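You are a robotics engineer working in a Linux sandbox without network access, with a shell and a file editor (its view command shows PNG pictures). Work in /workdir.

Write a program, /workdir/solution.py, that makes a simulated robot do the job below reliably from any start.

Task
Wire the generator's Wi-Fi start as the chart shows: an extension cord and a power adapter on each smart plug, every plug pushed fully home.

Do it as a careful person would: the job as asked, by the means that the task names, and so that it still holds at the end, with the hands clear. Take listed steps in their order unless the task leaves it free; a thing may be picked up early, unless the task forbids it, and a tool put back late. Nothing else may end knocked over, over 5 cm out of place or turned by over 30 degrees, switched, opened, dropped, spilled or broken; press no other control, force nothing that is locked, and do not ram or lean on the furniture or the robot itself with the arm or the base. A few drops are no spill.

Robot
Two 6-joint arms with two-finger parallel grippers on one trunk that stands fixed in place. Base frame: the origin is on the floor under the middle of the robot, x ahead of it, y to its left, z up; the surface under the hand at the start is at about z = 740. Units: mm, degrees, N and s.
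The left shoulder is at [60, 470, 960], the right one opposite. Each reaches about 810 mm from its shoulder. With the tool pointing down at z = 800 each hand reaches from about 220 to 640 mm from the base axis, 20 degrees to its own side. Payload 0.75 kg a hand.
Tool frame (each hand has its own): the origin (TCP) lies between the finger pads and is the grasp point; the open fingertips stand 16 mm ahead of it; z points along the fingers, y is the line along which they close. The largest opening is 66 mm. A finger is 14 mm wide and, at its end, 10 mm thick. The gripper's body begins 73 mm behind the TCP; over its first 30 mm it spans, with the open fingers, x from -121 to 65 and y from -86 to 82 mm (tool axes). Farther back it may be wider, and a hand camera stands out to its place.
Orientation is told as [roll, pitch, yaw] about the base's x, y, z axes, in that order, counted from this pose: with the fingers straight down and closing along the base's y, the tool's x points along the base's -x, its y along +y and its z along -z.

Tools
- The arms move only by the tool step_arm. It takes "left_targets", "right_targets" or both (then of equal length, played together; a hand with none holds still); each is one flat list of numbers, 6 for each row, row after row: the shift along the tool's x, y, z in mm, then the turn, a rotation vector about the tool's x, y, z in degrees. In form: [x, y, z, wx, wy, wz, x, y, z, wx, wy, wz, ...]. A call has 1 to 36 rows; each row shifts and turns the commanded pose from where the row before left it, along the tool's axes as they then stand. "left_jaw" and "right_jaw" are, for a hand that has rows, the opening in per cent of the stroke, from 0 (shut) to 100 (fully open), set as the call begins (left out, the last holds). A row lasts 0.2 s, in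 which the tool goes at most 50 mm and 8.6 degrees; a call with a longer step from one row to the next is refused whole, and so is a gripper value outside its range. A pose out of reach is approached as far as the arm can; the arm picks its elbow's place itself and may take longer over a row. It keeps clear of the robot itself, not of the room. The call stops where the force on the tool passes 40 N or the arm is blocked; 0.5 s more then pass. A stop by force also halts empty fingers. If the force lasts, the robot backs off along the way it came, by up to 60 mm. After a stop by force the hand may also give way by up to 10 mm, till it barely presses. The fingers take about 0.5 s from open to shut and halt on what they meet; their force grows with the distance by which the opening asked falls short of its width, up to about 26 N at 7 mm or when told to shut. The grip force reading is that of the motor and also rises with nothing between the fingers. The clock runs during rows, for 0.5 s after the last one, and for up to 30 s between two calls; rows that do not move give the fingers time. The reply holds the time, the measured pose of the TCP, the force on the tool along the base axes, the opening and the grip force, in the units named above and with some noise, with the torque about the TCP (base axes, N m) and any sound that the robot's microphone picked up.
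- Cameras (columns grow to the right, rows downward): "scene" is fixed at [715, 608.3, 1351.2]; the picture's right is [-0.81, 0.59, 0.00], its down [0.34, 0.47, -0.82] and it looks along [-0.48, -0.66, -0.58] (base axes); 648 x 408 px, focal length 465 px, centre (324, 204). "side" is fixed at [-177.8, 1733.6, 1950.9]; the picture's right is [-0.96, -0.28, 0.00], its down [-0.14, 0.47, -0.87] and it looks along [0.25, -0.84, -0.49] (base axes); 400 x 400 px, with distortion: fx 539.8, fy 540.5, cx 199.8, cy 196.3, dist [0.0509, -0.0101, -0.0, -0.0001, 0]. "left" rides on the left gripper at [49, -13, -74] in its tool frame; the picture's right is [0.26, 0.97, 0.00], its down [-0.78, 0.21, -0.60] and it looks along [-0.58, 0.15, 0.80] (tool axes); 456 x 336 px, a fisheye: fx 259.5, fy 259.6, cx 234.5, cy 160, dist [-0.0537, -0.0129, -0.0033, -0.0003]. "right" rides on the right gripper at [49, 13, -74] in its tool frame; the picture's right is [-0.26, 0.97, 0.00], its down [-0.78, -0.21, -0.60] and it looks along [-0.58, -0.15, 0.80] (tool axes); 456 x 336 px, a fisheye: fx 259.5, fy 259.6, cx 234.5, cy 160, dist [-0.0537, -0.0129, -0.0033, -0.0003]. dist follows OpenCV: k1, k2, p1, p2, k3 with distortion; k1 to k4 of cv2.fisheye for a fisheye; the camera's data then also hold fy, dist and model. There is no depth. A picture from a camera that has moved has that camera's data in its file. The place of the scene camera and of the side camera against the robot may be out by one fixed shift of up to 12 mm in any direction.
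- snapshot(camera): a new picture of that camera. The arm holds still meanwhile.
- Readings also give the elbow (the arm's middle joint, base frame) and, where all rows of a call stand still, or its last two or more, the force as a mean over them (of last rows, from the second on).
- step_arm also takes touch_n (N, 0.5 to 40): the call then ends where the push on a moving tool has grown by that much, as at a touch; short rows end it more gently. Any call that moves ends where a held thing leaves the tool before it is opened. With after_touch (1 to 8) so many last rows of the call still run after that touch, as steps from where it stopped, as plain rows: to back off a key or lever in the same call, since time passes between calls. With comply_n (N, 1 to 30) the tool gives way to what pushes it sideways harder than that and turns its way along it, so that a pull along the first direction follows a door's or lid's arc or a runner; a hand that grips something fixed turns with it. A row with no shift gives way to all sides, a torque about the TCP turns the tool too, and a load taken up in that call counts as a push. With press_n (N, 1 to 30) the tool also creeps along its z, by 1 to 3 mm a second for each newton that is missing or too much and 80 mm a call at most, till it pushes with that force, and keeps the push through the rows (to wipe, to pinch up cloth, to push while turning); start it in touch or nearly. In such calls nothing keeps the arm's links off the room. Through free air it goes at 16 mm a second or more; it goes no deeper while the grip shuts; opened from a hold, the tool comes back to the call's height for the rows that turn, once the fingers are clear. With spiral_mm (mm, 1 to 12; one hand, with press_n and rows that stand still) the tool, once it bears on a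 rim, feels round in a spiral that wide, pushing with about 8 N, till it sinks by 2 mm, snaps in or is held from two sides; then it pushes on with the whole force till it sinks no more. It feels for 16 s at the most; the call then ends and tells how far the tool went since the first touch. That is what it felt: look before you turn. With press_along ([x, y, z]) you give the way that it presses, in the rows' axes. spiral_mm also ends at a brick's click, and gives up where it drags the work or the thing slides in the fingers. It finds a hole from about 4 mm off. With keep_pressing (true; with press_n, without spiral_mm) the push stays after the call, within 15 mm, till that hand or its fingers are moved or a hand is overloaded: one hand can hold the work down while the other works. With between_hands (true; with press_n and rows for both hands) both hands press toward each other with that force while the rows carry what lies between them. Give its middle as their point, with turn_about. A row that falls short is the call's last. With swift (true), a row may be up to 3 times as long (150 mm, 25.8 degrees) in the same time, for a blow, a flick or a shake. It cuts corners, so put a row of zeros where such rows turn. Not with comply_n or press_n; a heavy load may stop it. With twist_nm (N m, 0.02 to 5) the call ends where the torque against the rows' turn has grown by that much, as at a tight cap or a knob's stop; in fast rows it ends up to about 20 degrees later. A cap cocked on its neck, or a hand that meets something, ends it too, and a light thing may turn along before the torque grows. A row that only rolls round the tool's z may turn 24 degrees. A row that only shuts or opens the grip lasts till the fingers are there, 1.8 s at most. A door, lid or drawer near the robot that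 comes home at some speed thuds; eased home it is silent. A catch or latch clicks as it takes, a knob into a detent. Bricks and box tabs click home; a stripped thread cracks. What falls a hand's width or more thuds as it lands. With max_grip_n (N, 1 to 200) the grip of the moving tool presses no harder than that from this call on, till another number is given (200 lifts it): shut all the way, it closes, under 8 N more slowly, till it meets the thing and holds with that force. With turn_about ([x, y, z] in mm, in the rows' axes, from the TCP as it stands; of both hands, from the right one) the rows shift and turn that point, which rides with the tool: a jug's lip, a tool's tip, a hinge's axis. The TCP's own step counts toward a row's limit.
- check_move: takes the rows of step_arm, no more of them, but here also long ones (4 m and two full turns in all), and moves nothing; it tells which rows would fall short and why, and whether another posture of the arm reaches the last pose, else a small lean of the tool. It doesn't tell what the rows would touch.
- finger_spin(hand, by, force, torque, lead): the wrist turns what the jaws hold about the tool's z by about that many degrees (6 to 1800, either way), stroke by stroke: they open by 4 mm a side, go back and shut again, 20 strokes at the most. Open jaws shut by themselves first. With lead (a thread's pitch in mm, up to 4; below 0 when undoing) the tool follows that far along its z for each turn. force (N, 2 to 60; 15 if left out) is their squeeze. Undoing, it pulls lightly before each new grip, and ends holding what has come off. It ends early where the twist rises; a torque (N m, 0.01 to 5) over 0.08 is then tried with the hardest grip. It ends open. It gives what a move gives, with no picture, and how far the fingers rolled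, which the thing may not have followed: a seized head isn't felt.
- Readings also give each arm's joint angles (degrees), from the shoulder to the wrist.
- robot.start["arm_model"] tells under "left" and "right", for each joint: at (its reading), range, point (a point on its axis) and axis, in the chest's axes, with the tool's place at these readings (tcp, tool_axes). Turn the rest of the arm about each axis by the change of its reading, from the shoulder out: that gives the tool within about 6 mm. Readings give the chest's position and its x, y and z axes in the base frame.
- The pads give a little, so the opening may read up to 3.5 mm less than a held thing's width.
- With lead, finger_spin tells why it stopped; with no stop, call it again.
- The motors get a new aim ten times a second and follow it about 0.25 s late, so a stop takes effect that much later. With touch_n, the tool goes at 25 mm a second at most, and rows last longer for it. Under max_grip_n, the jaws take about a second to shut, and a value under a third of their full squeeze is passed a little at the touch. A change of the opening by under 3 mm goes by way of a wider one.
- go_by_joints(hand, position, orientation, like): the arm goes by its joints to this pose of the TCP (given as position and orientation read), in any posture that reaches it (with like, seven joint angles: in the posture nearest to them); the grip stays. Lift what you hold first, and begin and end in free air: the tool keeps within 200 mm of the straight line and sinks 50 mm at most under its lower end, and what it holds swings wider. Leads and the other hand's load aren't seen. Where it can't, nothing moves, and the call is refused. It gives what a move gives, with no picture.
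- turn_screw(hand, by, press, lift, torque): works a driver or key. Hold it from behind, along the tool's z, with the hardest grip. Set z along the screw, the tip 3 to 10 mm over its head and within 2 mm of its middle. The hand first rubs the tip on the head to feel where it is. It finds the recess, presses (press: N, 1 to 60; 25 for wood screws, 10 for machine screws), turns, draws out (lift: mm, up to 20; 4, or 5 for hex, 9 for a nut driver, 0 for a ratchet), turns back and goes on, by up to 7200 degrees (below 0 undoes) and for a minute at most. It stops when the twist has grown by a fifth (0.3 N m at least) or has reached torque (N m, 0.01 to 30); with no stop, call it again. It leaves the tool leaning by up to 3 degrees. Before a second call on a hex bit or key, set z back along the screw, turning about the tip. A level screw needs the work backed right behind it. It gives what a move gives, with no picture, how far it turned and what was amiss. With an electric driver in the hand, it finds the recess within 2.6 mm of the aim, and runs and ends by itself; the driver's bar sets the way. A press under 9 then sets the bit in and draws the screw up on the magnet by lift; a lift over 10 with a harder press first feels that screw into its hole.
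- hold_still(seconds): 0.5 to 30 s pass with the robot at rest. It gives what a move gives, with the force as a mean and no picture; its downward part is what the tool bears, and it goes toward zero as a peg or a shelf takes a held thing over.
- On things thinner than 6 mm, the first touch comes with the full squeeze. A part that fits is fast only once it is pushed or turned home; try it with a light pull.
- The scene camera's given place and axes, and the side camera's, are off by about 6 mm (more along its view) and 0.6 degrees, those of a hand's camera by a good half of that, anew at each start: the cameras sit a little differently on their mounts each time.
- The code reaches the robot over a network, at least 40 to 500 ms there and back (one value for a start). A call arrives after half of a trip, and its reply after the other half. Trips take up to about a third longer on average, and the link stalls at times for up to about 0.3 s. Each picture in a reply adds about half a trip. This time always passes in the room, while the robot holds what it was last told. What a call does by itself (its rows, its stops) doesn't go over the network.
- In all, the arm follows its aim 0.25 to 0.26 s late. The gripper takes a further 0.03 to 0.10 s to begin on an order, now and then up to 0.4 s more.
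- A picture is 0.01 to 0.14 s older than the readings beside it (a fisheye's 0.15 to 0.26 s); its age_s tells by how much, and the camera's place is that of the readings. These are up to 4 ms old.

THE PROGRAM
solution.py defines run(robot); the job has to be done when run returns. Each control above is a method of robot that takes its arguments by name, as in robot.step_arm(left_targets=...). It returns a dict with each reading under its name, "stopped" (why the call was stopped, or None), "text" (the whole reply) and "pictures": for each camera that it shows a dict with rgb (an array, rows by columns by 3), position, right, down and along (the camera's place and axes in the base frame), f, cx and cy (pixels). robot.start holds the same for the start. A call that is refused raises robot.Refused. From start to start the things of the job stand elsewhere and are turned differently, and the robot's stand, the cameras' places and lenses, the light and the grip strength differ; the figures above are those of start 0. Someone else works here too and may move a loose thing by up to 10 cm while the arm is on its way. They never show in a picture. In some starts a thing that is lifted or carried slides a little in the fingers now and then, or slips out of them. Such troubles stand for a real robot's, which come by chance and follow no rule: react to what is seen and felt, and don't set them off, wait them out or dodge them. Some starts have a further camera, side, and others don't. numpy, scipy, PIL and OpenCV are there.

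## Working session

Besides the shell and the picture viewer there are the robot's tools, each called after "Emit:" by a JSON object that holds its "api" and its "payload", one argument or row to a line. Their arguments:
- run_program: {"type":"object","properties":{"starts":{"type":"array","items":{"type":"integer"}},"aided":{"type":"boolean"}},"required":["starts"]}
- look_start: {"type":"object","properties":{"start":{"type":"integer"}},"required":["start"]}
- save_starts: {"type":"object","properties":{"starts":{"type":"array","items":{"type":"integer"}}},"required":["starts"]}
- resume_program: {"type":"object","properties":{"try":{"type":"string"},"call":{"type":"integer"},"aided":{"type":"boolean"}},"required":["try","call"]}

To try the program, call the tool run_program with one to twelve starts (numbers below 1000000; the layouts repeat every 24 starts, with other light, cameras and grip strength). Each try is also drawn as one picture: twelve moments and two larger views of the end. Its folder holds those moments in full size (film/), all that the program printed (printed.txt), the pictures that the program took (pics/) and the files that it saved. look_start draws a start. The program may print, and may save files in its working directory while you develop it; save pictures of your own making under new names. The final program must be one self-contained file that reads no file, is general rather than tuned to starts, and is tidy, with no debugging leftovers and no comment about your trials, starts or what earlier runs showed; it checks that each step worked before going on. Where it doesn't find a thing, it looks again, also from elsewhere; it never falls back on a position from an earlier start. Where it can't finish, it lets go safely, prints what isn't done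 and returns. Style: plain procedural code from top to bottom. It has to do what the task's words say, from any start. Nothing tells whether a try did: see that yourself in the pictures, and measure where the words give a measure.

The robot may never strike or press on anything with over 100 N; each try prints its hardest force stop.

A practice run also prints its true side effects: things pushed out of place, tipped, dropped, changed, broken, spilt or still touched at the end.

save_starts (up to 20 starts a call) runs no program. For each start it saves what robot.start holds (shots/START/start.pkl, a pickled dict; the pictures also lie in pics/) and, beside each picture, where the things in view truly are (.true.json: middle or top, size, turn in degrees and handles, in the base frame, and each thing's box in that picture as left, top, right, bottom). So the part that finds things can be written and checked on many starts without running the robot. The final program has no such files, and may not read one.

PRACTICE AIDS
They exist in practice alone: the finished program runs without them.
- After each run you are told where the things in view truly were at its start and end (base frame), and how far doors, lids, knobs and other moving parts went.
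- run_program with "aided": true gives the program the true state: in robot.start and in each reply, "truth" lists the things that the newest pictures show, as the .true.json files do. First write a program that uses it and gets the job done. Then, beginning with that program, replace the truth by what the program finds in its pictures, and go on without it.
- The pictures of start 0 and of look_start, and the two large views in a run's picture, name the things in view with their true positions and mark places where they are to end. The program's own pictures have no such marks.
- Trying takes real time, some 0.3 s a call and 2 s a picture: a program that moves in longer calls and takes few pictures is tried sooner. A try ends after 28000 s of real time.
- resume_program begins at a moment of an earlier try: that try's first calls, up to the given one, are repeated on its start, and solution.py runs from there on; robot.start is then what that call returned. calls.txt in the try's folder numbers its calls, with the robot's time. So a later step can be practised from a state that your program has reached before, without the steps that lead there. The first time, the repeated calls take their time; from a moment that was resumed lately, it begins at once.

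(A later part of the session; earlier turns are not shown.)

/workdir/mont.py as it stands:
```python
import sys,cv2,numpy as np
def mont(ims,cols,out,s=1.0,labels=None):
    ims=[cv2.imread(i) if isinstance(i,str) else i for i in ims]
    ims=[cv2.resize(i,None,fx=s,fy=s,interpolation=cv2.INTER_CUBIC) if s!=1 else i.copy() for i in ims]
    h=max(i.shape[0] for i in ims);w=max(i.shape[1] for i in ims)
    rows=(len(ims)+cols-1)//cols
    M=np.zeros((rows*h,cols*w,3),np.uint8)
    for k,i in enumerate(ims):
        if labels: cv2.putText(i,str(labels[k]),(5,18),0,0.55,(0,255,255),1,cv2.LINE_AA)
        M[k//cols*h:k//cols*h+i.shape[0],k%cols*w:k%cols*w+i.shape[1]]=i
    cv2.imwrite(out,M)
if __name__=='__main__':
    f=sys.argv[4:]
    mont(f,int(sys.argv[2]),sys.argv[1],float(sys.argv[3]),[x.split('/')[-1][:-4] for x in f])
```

View /workdir/v/a.png

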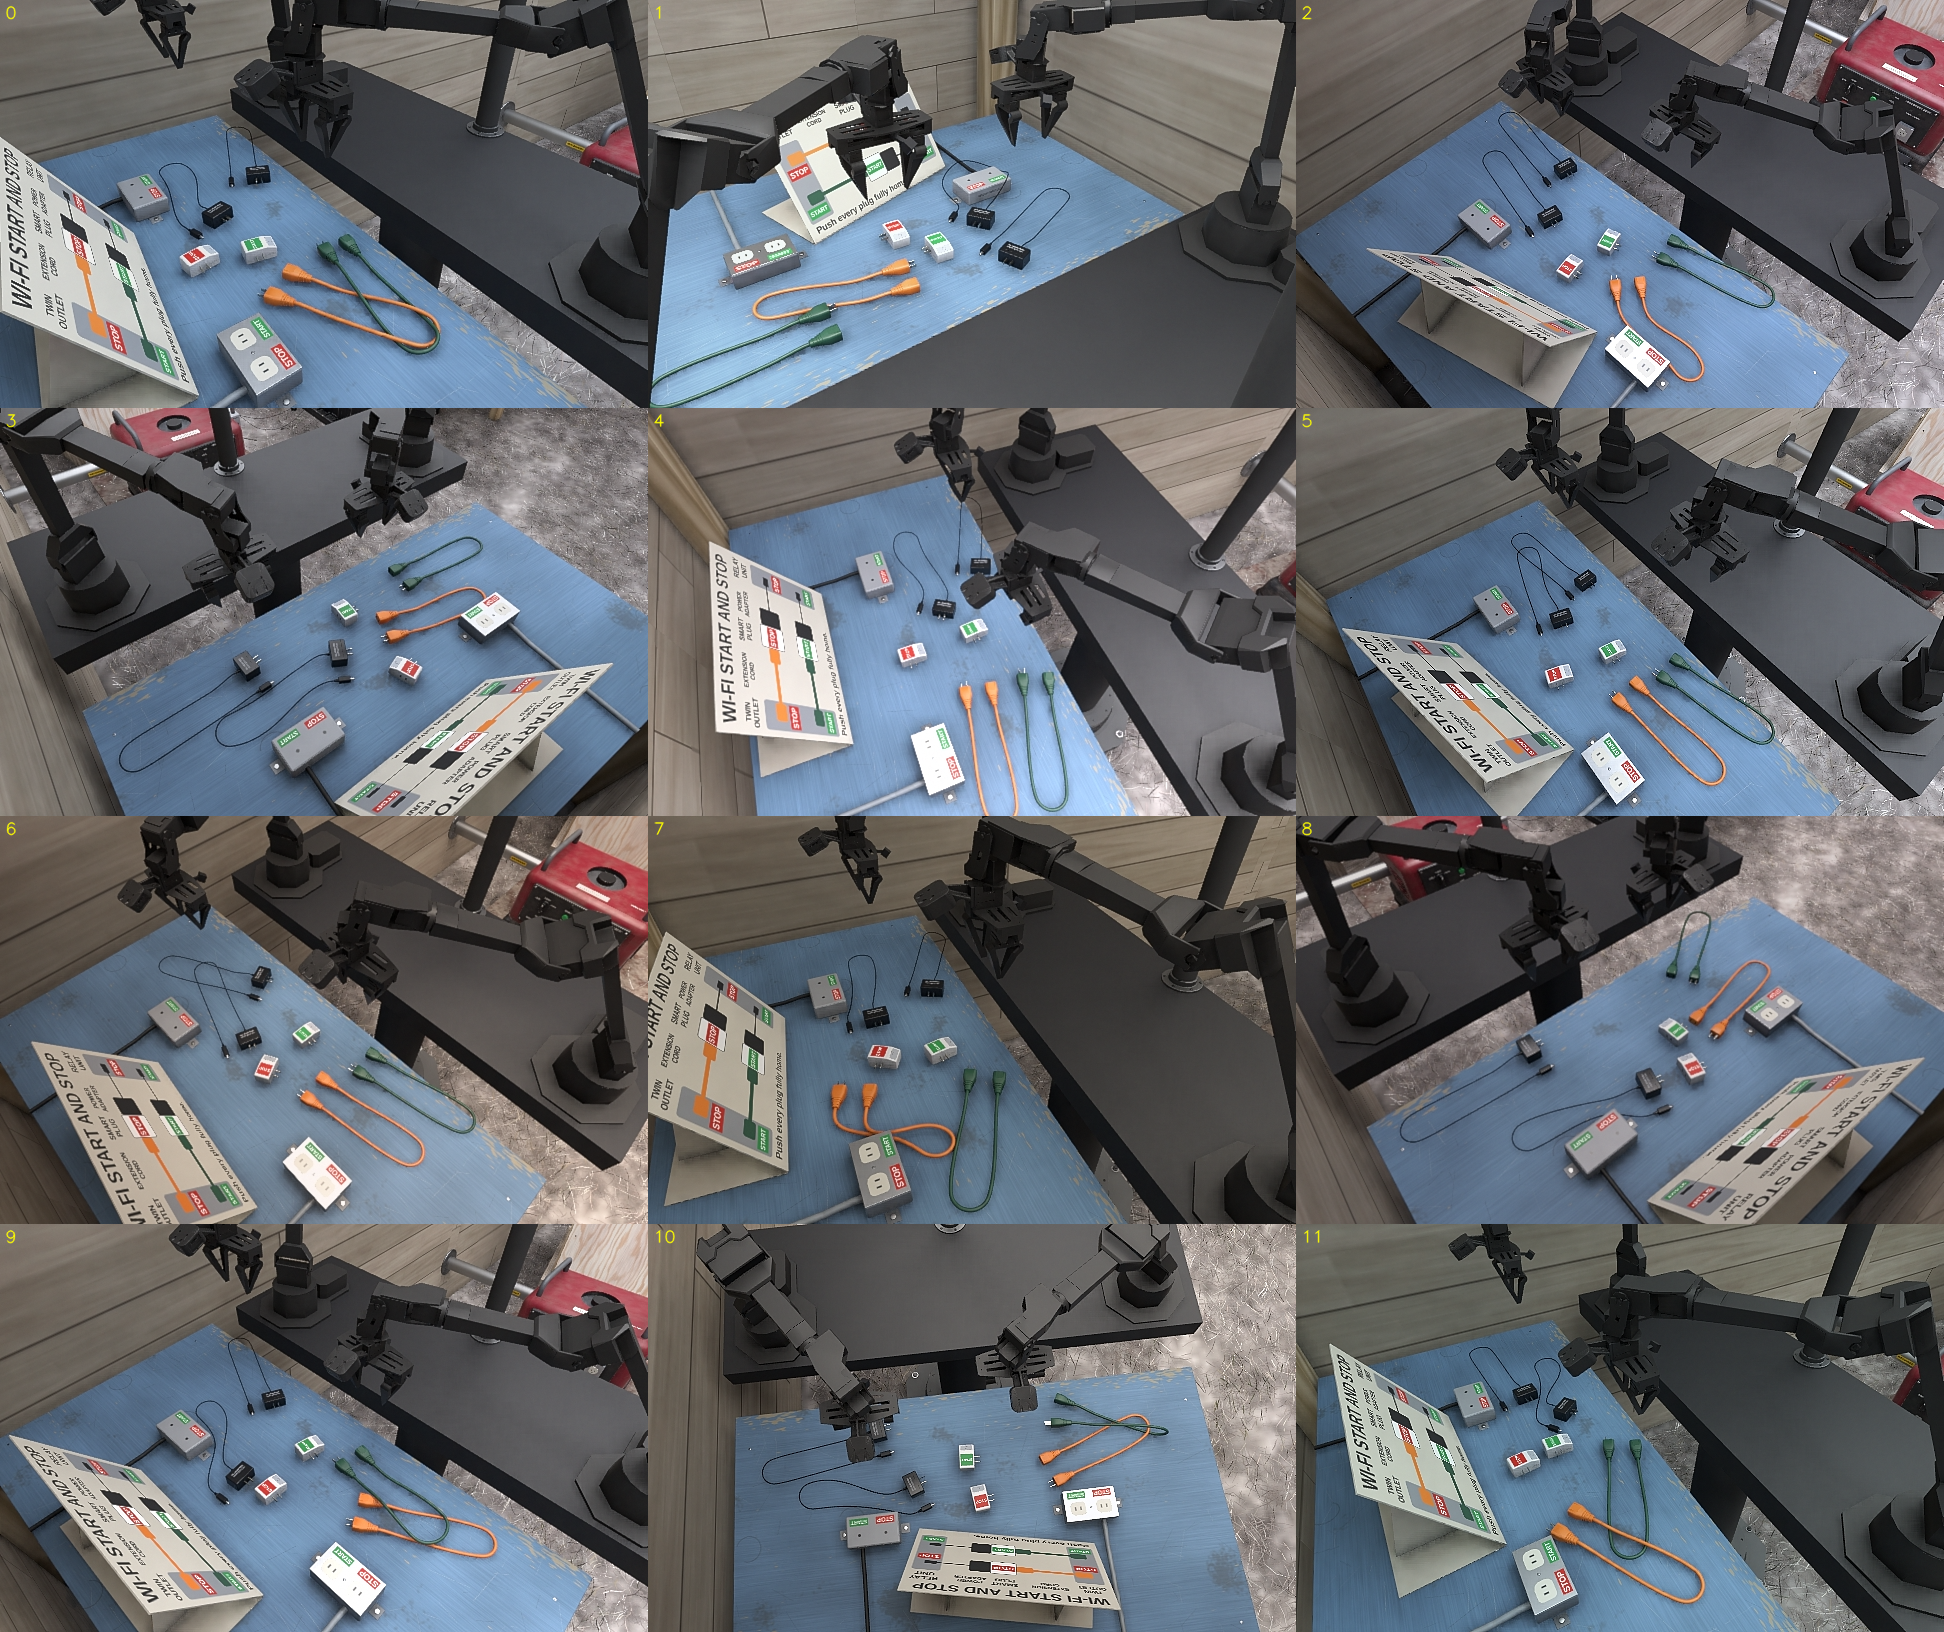

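View /workdir/v/b.png

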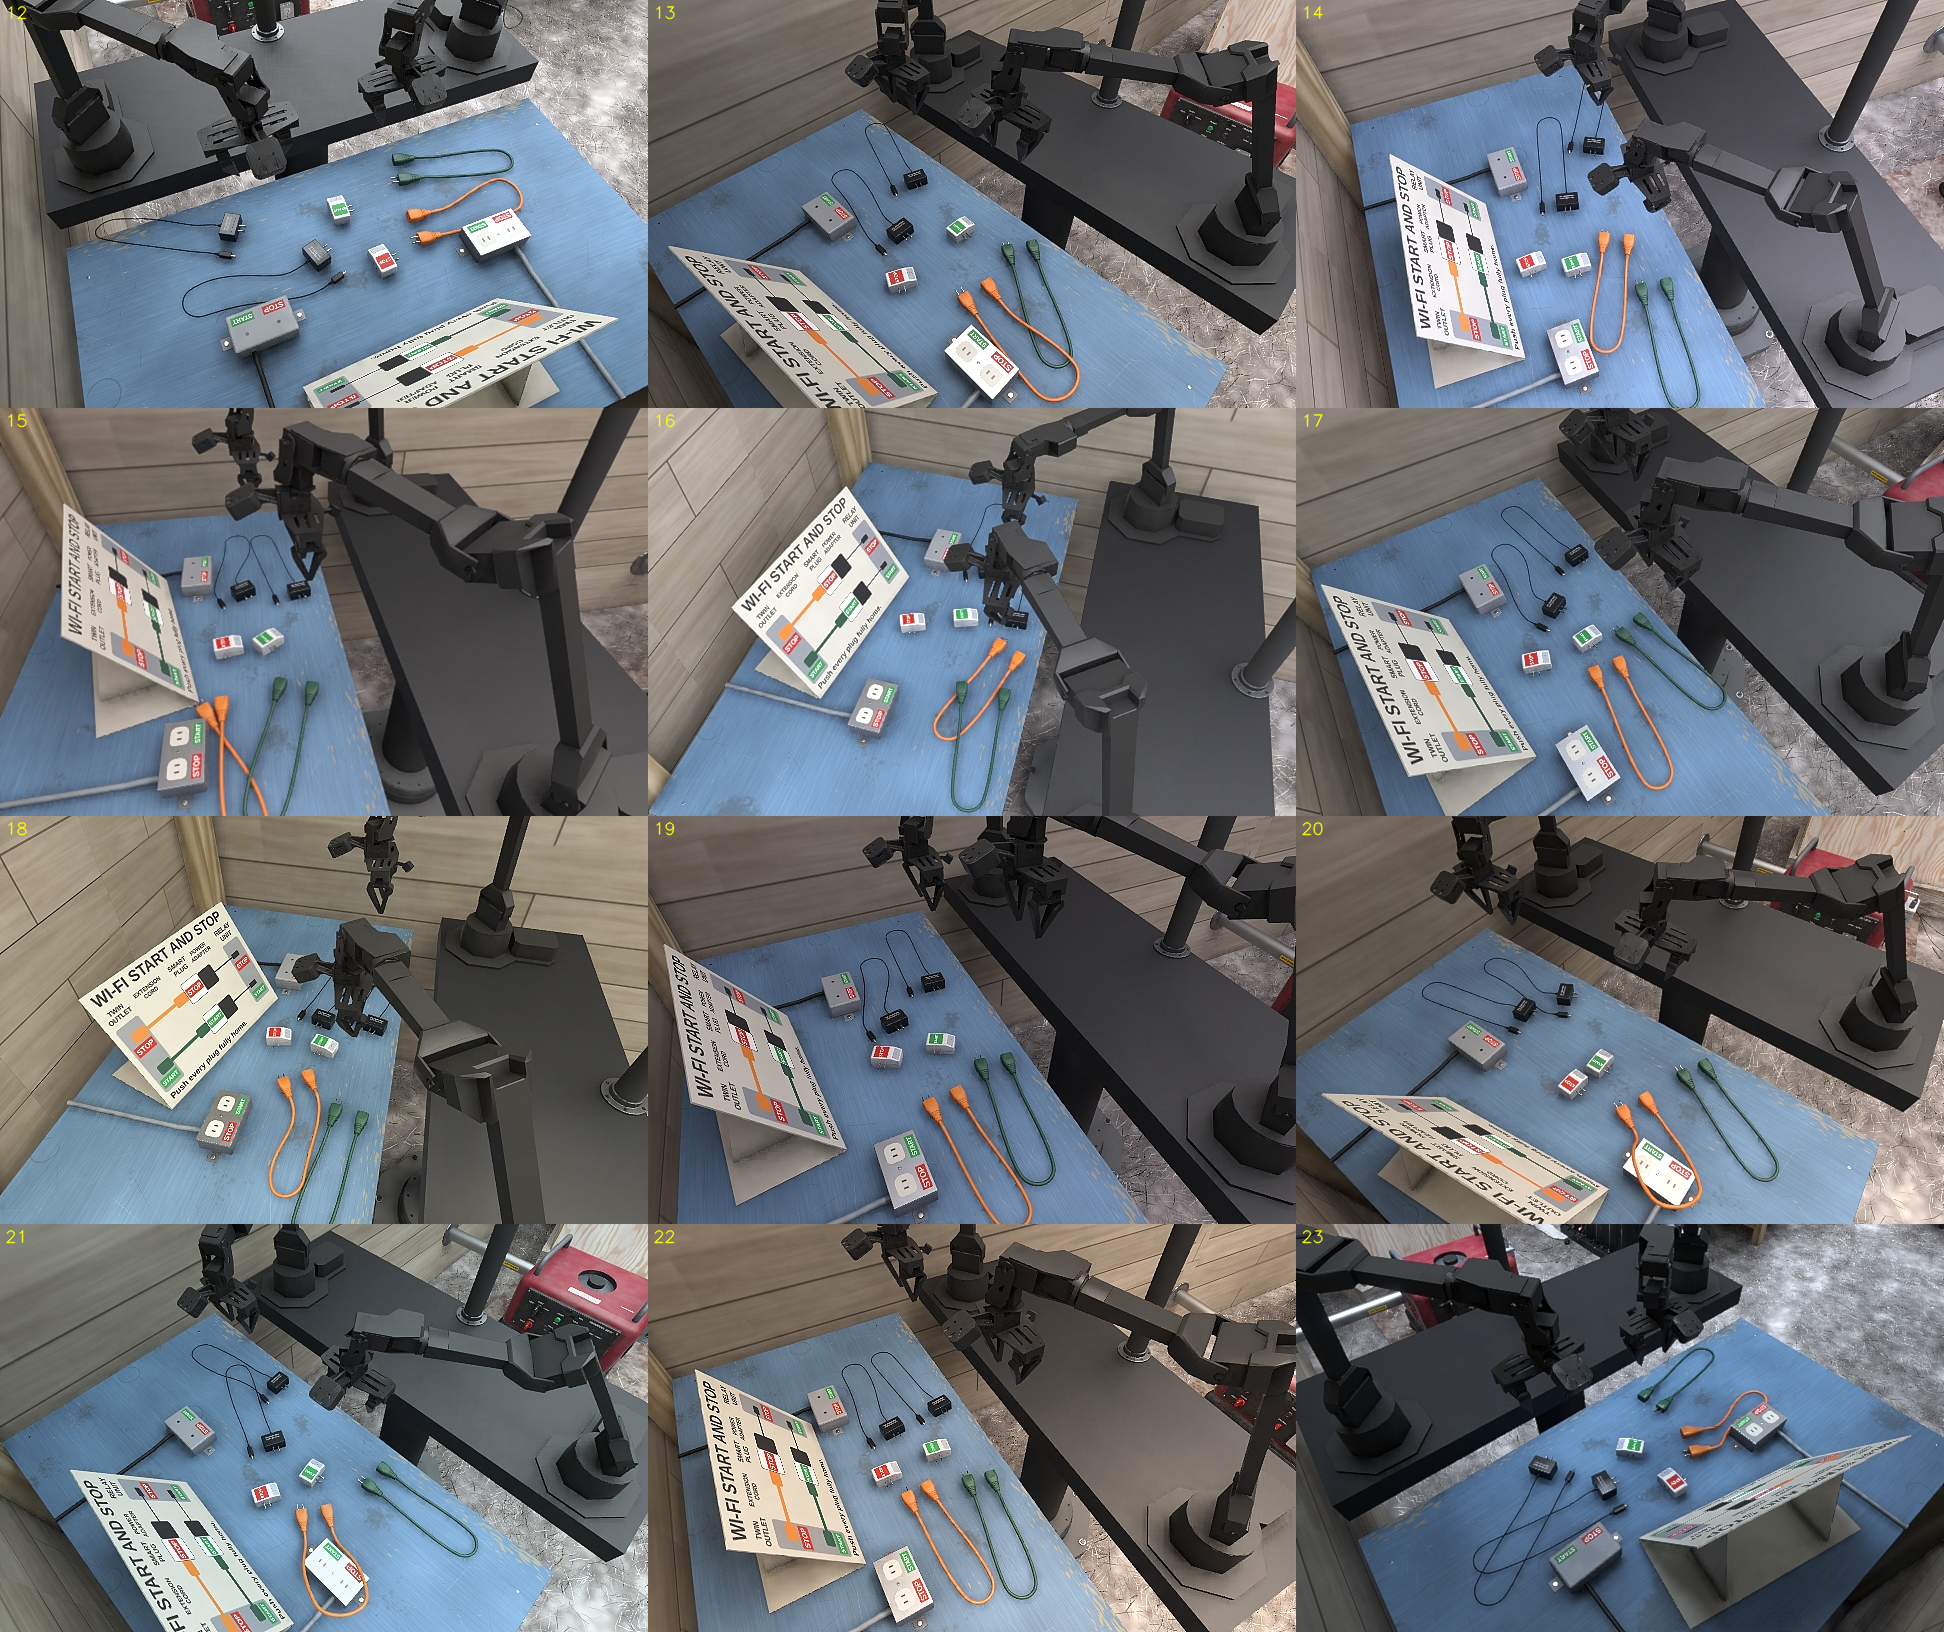

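```bash
cd /workdir; cat > stat.py <<'E'
import json,pickle,numpy as np,glob
for i in range(24):
    T={}
    for f in glob.glob(f'shots/{i}/pics/*.true.json'):
        for t in json.load(open(f))['things']:
            T[(t['name'],tuple(t['centre']))]=t
    s=''
    for (n,c),t in sorted(T.items()):
        if 'yaw' not in t: continue
        sn=''.join(w[0] for w in n.split())
        s+=f" {sn}({c[0]:.0f},{c[1]:.0f},{c[2]:.0f}|{t['yaw']:.0f},{t['tilt']})"
    d=pickle.load(open(f'shots/{i}/start.pkl','rb'))
    print(i,s)
    print('    ',d['left_position'],d['right_position'],d['chest position'],d['pictures']['scene']['position'],d['pictures']['scene']['f'],list(d['pictures']),d['pictures']['left']['f'],d['pictures']['left']['rgb'].shape)
E
python3 stat.py
```

```text
0  bp(345,-279,746|-24,90) bp(493,-144,746|17,90) gtsp(419,-11,755|168,90) pa(286,-256,755|-24,90) pa(432,-165,755|17,90) rtsp(520,-49,755|-172,90) sgcp(314,63,753|172,86) sgcs(265,74,750|175,90) socp(452,105,751|-149,89) socs(392,80,750|-149,91) wc(710,-22,873|-95,0)
     [346.7, 69.9, 1003.5] [423.6, -305.5, 1053.7] [-0.1, -0.1, 960.0] [ 715.   608.3 1351.2] 464.8 ['scene', 'right', 'left', 'side'] 259.5 (336, 456, 3)
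1  bp(394,-146,746|24,90) bp(530,-151,746|36,90) gtsp(442,-55,755|176,90) pa(337,-174,755|24,90) pa(479,-191,755|36,90) rtsp(529,-1,755|177,90) sgcp(402,206,750|178,90) sgcs(342,216,750|178,90) socp(434,32,750|171,91) socs(376,49,750|171,91)
     [345.7, 75.8, 1003.1] [359.3, -213.8, 1008.6] [0.1, -0.1, 959.9] [-279.8  344.8 1414. ] 515.4 ['scene', 'right', 'left', 'side'] 259.5 (336, 456, 3)
2  bp(383,-312,746|-12,90) bp(524,-226,746|-14,90) gtsp(410,-43,755|-164,90) pa(320,-301,755|-12,90) pa(461,-213,755|-14,90) rtsp(530,-61,755|-170,90) sgcp(355,86,750|-167,90) sgcs(294,80,750|-167,90) socp(494,49,750|140,91) socs(453,93,750|140,90)
     [286.7, 45.2, 1052.9] [344.4, -307.4, 1010.7] [0.0, 0.1, 960.0] [ 908.9  435.  1880.6] 526.3 ['scene', 'right', 'left', 'side'] 259.5 (336, 456, 3)
3  bp(433,-274,746|2,90) bp(517,-126,746|-28,90) gtsp(375,-9,755|176,90) pa(369,-279,755|2,90) pa(460,-97,755|-28,90) rtsp(577,0,755|-159,90) sgcp(396,183,750|176,90) sgcs(337,194,750|176,90) socp(496,39,750|163,91) socs(441,64,750|163,91)
     [347.8, 64.0, 961.8] [370.0, -263.7, 985.7] [-0.0, 0.1, 960.0] [ 876.6 -444.1 1578. ] 438.0 ['scene', 'right', 'left', 'side'] 259.5 (336, 456, 3)
4  bp(373,-265,746|-24,90) bp(508,-180,746|-33,90) gtsp(405,-54,755|-175,90) pa(313,-242,755|-24,90) pa(453,-147,755|-33,90) rtsp(567,-45,755|180,90) sgcp(350,106,750|161,90) sgcs(295,133,750|161,90) socp(484,88,750|168,90) socs(427,107,750|168,90)
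     [351.6, 37.9, 961.9] [369.6, -272.2, 1024.8] [-0.1, 0.0, 960.1] [ 599.7  422.6 1650.4] 414.5 ['scene', 'right', 'left', 'side'] 259.5 (336, 456, 3)
5  bp(403,-247,746|2,90) bp(529,-202,746|-16,90) gtsp(420,-17,755|172,90) pa(340,-254,755|6,90) pa(467,-187,755|-16,90) rtsp(564,-44,755|164,90) sgcp(362,112,750|-165,90) sgcs(302,104,750|-165,90) socp(484,92,750|-173,90) socs(423,92,750|-172,90)
     [281.1, 70.3, 1065.8] [366.5, -292.9, 1044.6] [0.0, -0.2, 959.9] [ 697.3  358.1 1631.8] 384.5 ['scene', 'right', 'left', 'side'] 259.5 (336, 456, 3)
6  bp(391,-247,746|23,90) bp(547,-168,746|-19,90) gtsp(376,-52,755|179,90) pa(336,-279,755|26,90) pa(486,-150,755|-19,90) rtsp(504,-49,755|-152,90) sgcp(355,109,750|-168,90) sgcs(295,104,750|-168,90) socp(488,71,750|-169,90) socs(427,67,750|-169,90)
     [348.9, 60.9, 1029.8] [451.7, -344.3, 1002.2] [-0.0, 0.1, 960.0] [ 728.4  360.5 1640.8] 412.0 ['scene', 'right', 'left', 'side'] 259.5 (336, 456, 3)
7  bp(350,-325,746|-27,90) bp(513,-245,746|-3,90) gtsp(346,-77,755|-171,90) pa(292,-298,755|-27,90) pa(449,-244,755|-3,90) rtsp(468,-105,755|149,90) sgcp(320,11,750|150,90) sgcs(272,47,750|150,90) socp(573,-51,750|159,91) socs(520,-22,750|158,90)
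     [288.5, 30.0, 1040.3] [408.1, -371.7, 1009.8] [-0.0, -0.1, 959.9] [ 556.2  583.1 1453.9] 454.4 ['scene', 'right', 'left', 'side'] 259.5 (336, 456, 3)
8  bp(375,-257,746|-5,90) bp(610,-124,746|-16,90) gtsp(482,33,755|-178,90) pa(311,-255,755|-5,90) pa(548,-108,755|-16,90) rtsp(580,-7,755|164,90) sgcp(384,199,750|-146,90) sgcs(330,172,750|-146,90) socp(543,116,750|-169,90) socs(483,112,750|-169,90)
     [346.6, 73.4, 997.4] [366.2, -201.8, 1024.7] [0.1, 0.1, 960.0] [ 883.1 -475.8 1598.6] 451.2 ['scene', 'right', 'left', 'side'] 259.5 (336, 456, 3)
9  bp(369,-328,746|-27,90) bp(587,-170,746|6,90) gtsp(362,-116,755|167,90) pa(311,-302,755|-27,90) pa(523,-179,755|6,90) rtsp(500,-97,755|178,90) sgcp(344,-28,750|172,90) sgcs(286,-11,750|172,95) socp(430,96,750|-152,90) socs(374,74,750|-152,91)
     [288.8, -15.3, 962.0] [332.3, -350.2, 1085.8] [0.0, 0.0, 960.1] [ 785.8  325.7 1550.5] 422.8 ['scene', 'right', 'left', 'side'] 259.5 (336, 456, 3)
10  bp(401,-230,746|9,90) bp(548,-141,746|19,90) gtsp(437,-22,755|176,90) pa(338,-242,755|9,90) pa(488,-165,755|19,90) rtsp(541,-1,755|-174,90) sgcp(374,211,756|80,81) sgcs(316,238,754|63,89) socp(517,196,750|-161,91) socs(456,178,750|-161,90) wc(731,24,873|-102,0)
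     [345.1, 79.7, 1014.9] [398.1, -227.8, 996.0] [0.0, -0.0, 959.9] [ 790.   -60.8 2108.6] 560.5 ['scene', 'right', 'left', 'side'] 259.5 (336, 456, 3)
11  bp(441,-154,746|37,90) bp(526,-291,746|5,90) gtsp(456,-81,755|178,90) pa(392,-195,755|37,90) pa(462,-300,755|5,90) rtsp(540,-66,755|-175,90) sgcp(354,-32,750|155,91) sgcs(302,5,750|158,90) socp(530,129,750|-147,91) socs(479,106,751|-147,88) wc(741,-105,873|-86,0)
     [349.3, 56.5, 962.7] [425.3, -391.1, 991.3] [0.1, -0.0, 960.1] [ 626.3  554.7 1441.8] 411.3 ['scene', 'right', 'left', 'side'] 259.5 (336, 456, 3)
12  bp(357,-294,746|-31,90) bp(497,-95,746|16,90) gtsp(350,-23,755|174,90) pa(301,-263,755|-31,90) pa(436,-115,755|16,90) rtsp(500,11,755|-178,90) sgcp(328,152,750|165,90) sgcs(272,175,750|165,90) socp(485,117,750|173,96) socs(427,132,750|173,95)
     [340.8, 96.9, 998.3] [370.7, -194.3, 1019.5] [0.1, 0.0, 960.1] [ 869.5 -267.3 1637.9] 468.6 ['scene', 'right', 'left', 'side'] 259.5 (336, 456, 3)
13  bp(416,-236,746|-20,90) bp(559,-105,746|0,90) gtsp(390,-2,755|178,90) pa(355,-216,755|-20,90) pa(495,-108,755|0,90) rtsp(582,5,755|155,90) sgcp(358,118,750|146,90) sgcs(313,157,750|146,90) socp(515,137,750|168,96) socs(457,157,750|168,93)
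     [344.5, 81.3, 1032.3] [364.5, -204.6, 1010.9] [-0.1, 0.2, 960.0] [ 805.6  443.7 1539.6] 411.3 ['scene', 'right', 'left', 'side'] 259.5 (336, 456, 3)
14  bp(407,-298,746|-29,90) bp(538,-136,746|-14,90) gtsp(512,59,755|178,90) pa(350,-269,755|-29,90) pa(475,-122,755|-14,90) rtsp(608,18,755|-177,90) sgcp(397,171,750|170,90) sgcs(339,188,750|171,90) socp(429,13,750|153,90) socs(379,47,750|153,90) wc(772,4,873|-93,0)
     [348.5, 60.6, 962.0] [369.6, -195.3, 1039.0] [-0.2, 0.1, 960.1] [ 645.8  664.8 1920.5] 560.5 ['scene', 'right', 'left', 'side'] 259.5 (336, 456, 3)
15  bp(394,-155,746|10,90) bp(530,-162,746|24,90) gtsp(419,0,755|-147,90) pa(331,-169,755|10,90) pa(473,-190,755|24,90) rtsp(512,4,755|-172,90) sgcp(412,122,751|160,89) sgcs(351,150,750|160,90) socp(557,162,750|29,98) socs(528,158,750|0,92) wc(717,-52,873|-76,0)
     [345.6, 78.6, 1034.8] [424.7, -294.6, 985.3] [0.0, 0.0, 960.2] [ 430.6  647.7 1459. ] 412.9 ['scene', 'right', 'left', 'side'] 259.5 (336, 456, 3)
16  bp(399,-78,746|4,90) bp(506,-204,746|23,90) gtsp(460,-50,755|-159,90) pa(335,-85,755|4,90) pa(448,-231,755|23,90) rtsp(586,1,755|-156,90) sgcp(413,151,757|-166,90) sgcs(314,146,750|-177,90) socp(362,5,750|160,90) socs(310,37,750|163,90)
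     [338.6, 105.0, 1035.0] [372.7, -190.0, 1001.3] [-0.1, -0.1, 959.8] [ 208.7  765.6 1895. ] 560.5 ['scene', 'right', 'left', 'side'] 259.5 (336, 456, 3)
17  bp(393,-222,746|8,90) bp(515,-89,746|28,90) gtsp(440,11,755|-175,90) pa(330,-234,755|8,90) pa(460,-122,755|28,90) rtsp(573,-1,755|160,90) sgcp(363,45,750|-169,90) sgcs(303,41,750|-169,90) socp(474,95,750|170,90) socs(416,113,750|170,90)
     [336.2, 112.4, 1037.8] [261.0, -127.3, 1074.9] [0.0, -0.0, 960.0] [ 642.5  459.7 1602.6] 407.1 ['scene', 'right', 'left', 'side'] 259.5 (336, 456, 3)
18  bp(383,-170,746|-14,90) bp(521,-160,746|-13,90) gtsp(435,-51,755|167,90) pa(320,-158,755|-14,90) pa(458,-148,755|-13,90) rtsp(552,-55,755|-167,90) sgcp(369,121,750|174,90) sgcs(310,135,750|174,90) socp(496,78,750|-145,90) socs(442,50,750|-145,91) wc(755,-36,873|-107,0)
     [352.2, 33.7, 962.1] [350.2, -229.8, 1076.2] [0.2, 0.2, 960.1] [ 283.1  603.6 1552.9] 417.8 ['scene', 'right', 'left', 'side'] 259.5 (336, 456, 3)
19  bp(426,-219,746|-3,90) bp(558,-105,746|10,90) gtsp(427,-1,755|153,90) pa(362,-218,755|-3,90) pa(496,-119,755|10,90) rtsp(548,-13,755|152,90) sgcp(367,89,750|171,90) sgcs(309,107,750|171,90) socp(501,143,750|-175,90) socs(440,146,750|-175,90)
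     [279.5, 78.9, 1083.2] [366.4, -201.3, 1006.4] [0.1, 0.0, 960.0] [ 626.5  616.9 1458.2] 427.0 ['scene', 'right', 'left', 'side'] 259.5 (336, 456, 3)
20  bp(388,-176,746|30,90) bp(501,-243,746|13,90) gtsp(453,6,755|-177,90) pa(334,-210,755|30,90) pa(439,-259,755|13,90) rtsp(534,-9,755|179,90) sgcp(366,179,750|153,90) sgcs(316,213,750|153,90) socp(524,120,750|156,95) socs(471,150,749|160,97)
     [349.5, 55.8, 1009.6] [415.4, -294.0, 1027.1] [0.2, -0.1, 960.2] [ 851.4  333.2 1574.8] 409.9 ['scene', 'right', 'left', 'side'] 259.5 (336, 456, 3)
21  bp(382,-268,746|-6,90) bp(520,-164,746|-26,90) gtsp(454,3,755|-168,90) pa(320,-274,755|5,90) pa(461,-138,755|-26,90) rtsp(576,-36,755|156,90) sgcp(382,122,750|-177,90) sgcs(322,127,750|-177,90) socp(553,59,750|144,90) socs(507,100,750|149,94)
     [352.7, 25.8, 983.1] [375.3, -319.3, 986.9] [0.1, 0.0, 960.0] [ 758.1  323.  1651.6] 400.8 ['scene', 'right', 'left', 'side'] 259.5 (336, 456, 3)
22  bp(386,-128,746|7,90) bp(528,-116,746|7,90) gtsp(394,-5,755|173,90) pa(323,-139,755|7,90) pa(464,-126,755|7,90) rtsp(526,2,755|179,90) sgcp(367,107,750|171,91) sgcs(315,129,750|172,90) socp(506,81,750|-179,90) socs(454,85,750|-173,90)
     [278.0, 83.3, 1059.0] [341.0, -242.9, 1057.9] [-0.1, -0.0, 959.9] [ 600.6  526.5 1562.1] 395.3 ['scene', 'right', 'left', 'side'] 259.5 (336, 456, 3)
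23  bp(360,-185,746|28,90) bp(495,-151,746|-9,90) gtsp(386,-26,755|-142,90) pa(305,-219,755|30,90) pa(432,-140,755|-10,90) rtsp(522,-14,755|175,90) sgcp(336,128,750|-169,90) sgcs(275,124,750|-168,90) socp(494,87,750|154,90) socs(444,121,750|153,90) wc(709,23,873|-102,0)
     [346.9, 71.5, 962.5] [365.9, -202.4, 1021.3] [-0.0, 0.0, 959.9] [ 842.7 -424.1 1544.5] 414.7 ['scene', 'right', 'left', 'side'] 259.5 (336, 456, 3)
```

```bash
cd /workdir; cat > base0.py <<'E'
import numpy as np, pickle, time, os
from scipy.spatial.transform import Rotation as Rot
np.set_printoptions(precision=1, suppress=True, linewidth=150)
R0 = np.diag([-1., 1., -1.])
def rpy(o): return Rot.from_euler('xyz', o, degrees=True).as_matrix() @ R0
def rv(v): return Rot.from_rotvec(v, degrees=True).as_matrix()
def lg(R): return Rot.from_matrix(R).as_rotvec(degrees=True)
def tool(yaw, tilt):
    return rv([0,0,yaw]) @ rv([0,tilt,0]) @ R0
S={}
LOG=[]
def init(robot):
    S['r']=robot; S['last']=robot.start
    for h in ('left','right'):
        S[h]=[np.array(robot.start[h+'_position'],float), rpy(robot.start[h+'_orientation'])]
def pose(h):
    r=S['last']; return np.array(r[h+'_position'],float), rpy(r[h+'_orientation'])
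def rows_to(h,p,R,mm=30,deg=7,n=None):
    p0,Ra=S[h]; w=lg(Ra.T@R)
    n=n or max(1,int(np.ceil(max(np.linalg.norm(p-p0)/mm,np.linalg.norm(w)/deg))))
    rows=[];Rc=Ra
    for i in range(n):
        rows+=list(Rc.T@(p-p0)/n)+list(w/n); Rc=Rc@rv(w/n)
    return [float(x) for x in rows]
def go(h,p,R,mm=30,deg=7,pad=0,**kw):
    p=np.array(p,float)
    rows=rows_to(h,p,R,mm,deg)+[0.]*6*pad
    t=time.time()
    r=S['r'].step_arm(**{h+'_targets':rows},**kw); S['last']=r; S[h]=[p,R]
    q,Q=pose(h)
    print(h,'cmd',p,'err',q-p,'rot',lg(Q@R.T),'F',r[h+'_force'],'j',r[h+'_joint angles'],'stop',r['stopped'],'pics',list(r['pictures']),'t',r['time'],'real %.1f'%(time.time()-t))
    return r
def snap(c,tag=''):
    t=time.time()
    r=S['r'].snapshot(camera=c)
    LOG.append(dict(tag=tag,cam=c,pic=r['pictures'][c],read={k:v for k,v in S['last'].items() if k not in('pictures',)},truth=r.get('truth')))
    return r
def save():
    pickle.dump(LOG,open('log.pkl','wb'))
E
cat > e1.py <<'E'
def run(robot):
    init(robot)
    print(os.getcwd(), os.listdir('.'), [a for a in dir(robot) if not a.startswith('_')])
    print(robot.start.get('truth'))
    r=go('left',[400,150,950],tool(0,0)); print(r['text']); 
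    t=time.time(); r=snap('left'); print(r['text'], r.keys(), time.time()-t)
    go('left',[400,150,950],tool(0,0),pad=2)
    go('left',[480,230,880],tool(0,0)); snap('left')
    go('left',[480,230,880],tool(0,30)); snap('left'); snap('scene'); snap('side')
    go('left',[450,120,850],tool(90,0)); snap('left')
    go('left',[450,120,820],tool(90,30)); snap('left'); snap('scene'); snap('side')
    go('right',[400,-250,950],tool(0,0)); snap('right')
    go('right',[480,-300,860],tool(0,20)); snap('right')
    go('right',[440,-170,820],tool(-90,30)); snap('right'); snap('scene'); snap('side')
    # small steps
    p,R=S['right']
    for d in [1,1,1,1,1,1,-1,-1,-1,-1,-1,-1]:
        p=p+np.array([d,0,0]); go('right',p,R)
    for d in [1,1,1,1,1,1,-1,-1,-1,-1,-1,-1]:
        p=p+np.array([0,0,d]); go('right',p,R)
    print(robot.check_move(right_targets=rows_to('right',np.array([450,100,820.]),R))['text'])
    save()
E
cat base0.py e1.py > solution.py
```

```text
(no output)
```

Emit:
{"api": "run_program", "payload": {
  "starts": [0],
  "aided": true
}}

```text
start 0: the program ran to its end; ended at 36 s after 48 calls; force stops 0; side effects: none; picture: runs/003_start0/film.png
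truly, at the start (base frame, mm): short orange extension cord middle [344.0, 224.0, 749.0]; short orange cord socket middle [392.0, 80.0, 750.0], turned -149.0 degrees; short orange cord plug middle [452.0, 105.0, 751.0], turned -149.0 degrees; short green extension cord middle [305.0, 222.0, 748.0]; short green cord socket middle [265.0, 74.0, 750.0], turned 175.0 degrees; short green cord plug middle [314.0, 63.0, 753.0], turned 172.0 degrees; adapter lead middle [453.0, -323.0, 743.0]; power adapter middle [432.0, -165.0, 755.0], turned 17.0 degrees; barrel plug middle [493.0, -144.0, 746.0], turned 17.0 degrees; adapter lead middle [246.0, -427.0, 742.0]; power adapter middle [286.0, -256.0, 755.0], turned -24.0 degrees; barrel plug middle [345.0, -279.0, 746.0], turned -24.0 degrees; green taped smart plug middle [419.0, -11.0, 755.0], turned 168.0 degrees; red taped smart plug middle [520.0, -49.0, 755.0], turned -172.0 degrees; wiring chart middle [710.0, -22.0, 873.0], turned -95.0 degrees
truly, at the end (base frame, mm): short orange extension cord middle [344.0, 224.0, 749.0]; short orange cord socket middle [392.0, 80.0, 750.0], turned -149.0 degrees; short orange cord plug middle [452.0, 105.0, 751.0], turned -149.0 degrees; short green extension cord middle [305.0, 222.0, 748.0]; short green cord socket middle [265.0, 74.0, 750.0], turned 175.0 degrees; short green cord plug middle [314.0, 63.0, 753.0], turned 172.0 degrees; adapter lead middle [453.0, -323.0, 743.0]; power adapter middle [432.0, -165.0, 755.0], turned 17.0 degrees; barrel plug middle [493.0, -144.0, 746.0], turned 17.0 degrees; adapter lead middle [246.0, -427.0, 742.0]; power adapter middle [286.0, -256.0, 755.0], turned -24.0 degrees; barrel plug middle [345.0, -279.0, 746.0], turned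 -24.0 degrees; green taped smart plug middle [419.0, -11.0, 755.0], turned 168.0 degrees; red taped smart plug middle [520.0, -49.0, 755.0], turned -172.0 degrees; wiring chart middle [710.0, -22.0, 873.0], turned -95.0 degrees
 t 26.1 real 0.5
right cmd [ 440. -170.  820.] err [ 0.5 -2.1 -9.2] rot [-0.8  1.  -0.1] F [3.7, 0.9, -1.9] j [27.6, 31.6, 0.0, 99.9, 40.7, 42.4, 88.6] stop None pics [] t 26.9 real 0.5
right cmd [ 440. -170.  821.] err [  0.2  -2.2 -10.4] rot [-0.9  1.  -0.1] F [3.9, 1.2, -1.5] j [27.6, 31.6, 0.0, 100.0, 40.7, 42.3, 88.6] stop None pics [] t 27.6 real 0.5
right cmd [ 440. -170.  822.] err [ -0.2  -2.2 -11.5] rot [-0.9  1.  -0.1] F [4.1, 1.3, -1.5] j [27.6, 31.6, 0.0, 100.1, 40.7, 42.3, 88.6] stop None pics [] t 28.4 real 0.5
right cmd [ 440. -170.  823.] err [ -0.1  -2.2 -11.1] rot [-0.8  0.9 -0.1] F [3.3, 1.4, -1.7] j [27.6, 31.4, 0.0, 100.1, 40.7, 42.3, 88.7] stop None pics [] t 29.2 real 0.7
right cmd [ 440. -170.  824.] err [ -0.2  -2.4 -11.2] rot [-0.8  0.9 -0.2] F [2.7, 1.7, -2.6] j [27.6, 31.3, 0.0, 100.2, 40.6, 42.3, 88.9] stop None pics [] t 29.9 real 0.5
right cmd [ 440. -170.  825.] err [  0.   -2.4 -11.7] rot [-0.9  0.9 -0.2] F [3.7, 1.1, -2.1] j [27.7, 31.2, 0.0, 100.2, 40.5, 42.3, 89.1] stop None pics [] t 30.7 real 0.4
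right cmd [ 440. -170.  826.] err [ -0.2  -2.5 -12.2] rot [-0.9  0.9 -0.2] F [3.1, 1.8, -2.1] j [27.7, 31.1, 0.0, 100.2, 40.4, 42.4, 89.2] stop None pics [] t 31.4 real 0.4
right cmd [ 440. -170.  825.] err [ -0.1  -2.3 -11.2] rot [-0.9  0.9 -0.2] F [3.3, 1.3, -2.7] j [27.7, 31.0, 0.0, 100.2, 40.4, 42.4, 89.2] stop None pics [] t 32.2 real 0.4
right cmd [ 440. -170.  824.] err [ -0.2  -2.3 -10.1] rot [-0.9  0.9 -0.2] F [3.5, 1.8, -1.7] j [27.7, 31.0, 0.0, 100.2, 40.4, 42.4, 89.1] stop None pics [] t 33.0 real 0.4
right cmd [ 440. -170.  823.] err [-0.3 -2.2 -9. ] rot [-0.9  0.9 -0.2] F [2.1, 0.9, -1.5] j [27.7, 31.0, 0.0, 100.2, 40.4, 42.4, 89.1] stop None pics [] t 33.7 real 0.4
right cmd [ 440. -170.  822.] err [-0.3 -1.9 -7.8] rot [-0.8  0.8 -0.1] F [3.6, 1.6, -1.4] j [27.7, 31.0, 0.0, 100.3, 40.6, 42.4, 88.9] stop None pics [] t 34.5 real 0.7
right cmd [ 440. -170.  821.] err [-0.4 -1.8 -6.7] rot [-0.7  0.7 -0. ] F [1.6, 1.2, -0.4] j [27.7, 31.0, 0.0, 100.3, 40.6, 42.4, 88.7] stop None pics [] t 35.2 real 0.4
right cmd [ 440. -170.  820.] err [-0.5 -1.7 -5.3] rot [-0.7  0.6  0. ] F [1.0, 1.0, -1.6] j [27.7, 31.0, 0.0, 100.3, 40.7, 42.3, 88.6] stop None pics [] t 36.0 real 0.4
right hand would fall short: row 10 (row 10: joint 2 at its end (1 is at the shoulder); short by 10.0 mm and 0.0 degrees; no clear posture reaches the last pose from here; it does with the tool turned by [30.0, 0.0, 1.0] degrees about the base axes)
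```

```bash
cd /workdir; ls runs/* runs/*/pics; head -c 5000 runs/003_start0/printed.txt | cut -c1-700 | head -70; head -5 runs/003_start0/calls.txt
```

```text
runs/003_start0:
calls.txt
film
film.png
log.pkl
pics
printed.txt
solution.py

runs/003_start0/pics:
000_left.json
000_left.png
000_right.json
000_right.png
000_scene.json
000_scene.png
000_side.json
000_side.png
002_left.json
002_left.png
005_left.json
005_left.png
008_left.json
008_left.png
009_scene.json
009_scene.png
010_side.json
010_side.png
012_left.json
012_left.png
015_left.json
015_left.png
016_scene.json
016_scene.png
017_side.json
017_side.png
019_right.json
019_right.png
021_right.json
021_right.png
024_right.json
024_right.png
025_scene.json
025_scene.png
026_side.json
026_side.png
/workdir/runs/003_start0 ['.link', 'solution.py', 'printed.txt', 'pics'] ['Refused', 'start']
[{'name': 'short orange extension cord', 'centre': [344.0, 224.0, 749.0], 'corners': [[271.0, 299.0, 751.0], [379.0, 101.0, 750.0], [435.0, 133.0, 751.0], [314.0, 323.0, 746.0]], 'top_z': 753.0}, {'name': 'short orange cord socket', 'centre': [392.0, 80.0, 750.0], 'size': [27.0, 21.0, 52.0], 'yaw': -149.0, 'tilt': 91, 'foot_top_z': [739.0, 761.0]}, {'name': 'short orange cord plug', 'centre': [452.0, 105.0, 751.0], 'size': [27.0, 21.0, 68.0], 'yaw': -149.0, 'tilt': 89, 'foot_top_z': [740.0, 762.0]}, {'name': 'short green extension cord', 'centre': [305.0, 222.0, 748.0], 'corners': [[268.0, 99.0, 750.0], [319.0, 96.0, 755.0], [339.0, 320.0, 746.0], [296.0, 328.0, 753.0]], 'top_z': 755.0}, {'n
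left cmd [400. 150. 950.] err [-0.4 -2.2 -9.6] rot [0.8 1.1 0.1] F [4.0, -4.6, -0.3] j [43.4, 24.9, 0.0, 77.9, 0.2, 78.5, 43.4] stop None pics [] t 1.4 real 0.9
time: 1.4
left_position: [399.6, 147.8, 940.4]
left_orientation: [0.8, 1.1, 0.1]
left_force: [4.0, -4.6, -0.3]
left_torque: [0.02, 0.07, 0.02]
left_opening: 66.2
left_finger_force: 0.0
left_joint angles: [43.4, 24.9, 0.0, 77.9, 0.2, 78.5, 43.4]
left_elbow: [190.1, 344.7, 1206.6]
right_position: [423.6, -305.5, 1053.7]
right_orientation: [-0.2, 0.6, 0.1]
right_force: [-0.3, -0.2, -1.1]
right_torque: [0.0, 0.01, 0.0]
right_opening: 66.2
right_finger_force: 0.0
right_joint angles: [24.3, 8.1, 0.0, 81.0, 0.1, 91.5, 24.2]
right_elbow: [153.1, -427.9, 1249.2]
left joints allow a turn about the tool's z of: [210.0, -130.0]
chest position: [-0.1, -0.1, 960.0]
chest axes: [[1.0, 0.0, 0.0], [0.0, 1.0, 0.0], [0.0, 0.0, 1.0]]
taken dict_keys(['stopped', 'text', 'taken', 'truth', 'pictures']) 1.4422760009765625
left cmd [400. 150. 950.] err [-0.4 -1.8 -9.5] rot [ 0.7  1.1 -0. ] F [4.4, -4.1, 0.9] j [43.4, 24.8, 0.0, 78.1, 0.2, 78.4, 43.3] stop None pics [] t 2.6 real 0.7
left cmd [480. 230. 880.] err [-2.3 -0.9  5.5] rot [-0.4  0.  -0.1] F [-3.1, 0.8, 0.7] j [29.8, 29.8, 0.0, 80.8, 0.4, 69.2, 29.5] stop None pics [] t 4.2 real 0.9
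left cmd [480. 230. 880.] err [-0.9 -1.5  3.2] rot [-0.7 -0.5 -0.2] F [-6.5, 2.9, 0.0] j [24.9, 52.1, 0.0, 45.6, 13.1, 108.8, 25.7] stop None pics [] t 5.8 real 1.0
left cmd [450. 120. 850.] err [-3.8  3.  -8.7] rot [ 0.4  1.3 -0.2] F [-1.0, 2.4, -1.1] j [41.7, 41.3, 0.0, 69.3, 0.6, 70.7, 131.3] stop None pics [] t 9.4 real 1.5
left cmd [450. 120. 820.] err [ -3.6  -0.2 -12.3] rot [ 0.7  1.3 -0.5] F [5.6, -3.5, -0.7] j [32.9, 36.8, 0.0, 90.7, 38.1, 43.5, 96.6] stop None pics [] t 11.1 real 1.0
right cmd [ 400. -250.  950.] err [ 1.6 -0.2  7.9] rot [ 0.5 -0.8  0. ] F [1.3, 0.5, 1.7] j [32.8, 11.0, 0.0, 95.6, 0.0, 72.6, 32.7] stop None pics [] t 12.7 real 0.9
right cmd [ 480. -300.  860.] err [-0.8  1.1  3.1] rot [ 0.2 -0.7  0.1] F [-5.0, -0.7, -0.2] j [19.4, 38.6, 0.0, 72.1, 6.5, 87.6, 17.9] stop None pics [] t 14.3 real 0.8
right cmd [ 440. -170.  820.] err [ -0.6  -3.2 -11.4] rot [-1.1  1.   0.5] F [4.2, 2.2, -1.8] j [27.6, 31.9, 0.0, 99.9, 40.5, 42.6, 88.3] stop None pics [] t 17.5 real 1.8
right cmd [ 441. -170.  820.] err [ -1.9  -2.7 -11.5] rot [-0.9  1.   0.2] F [3.4, 0.7, -1.5] j [27.6, 31.8, 0.0, 100.2, 40.8, 42.2, 88.3] stop None pics [] t 18.5 real 0.5
right cmd [ 442. -170.  820.] er
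1 1.4 s step_arm
2 1.5 s snapshot
3 2.6 s step_arm
4 4.2 s step_arm
5 4.2 s snapshot
```

```bash
cd /workdir; P=runs/003_start0/pics; python3 mont.py v/a.png 2 2 $P/008_left.png $P/012_left.png $P/015_left.png $P/024_right.png $P/005_left.png $P/021_right.png; python3 mont.py v/b.png 1 2 $P/025_scene.png $P/026_side.png
```

```text
(no output)
```

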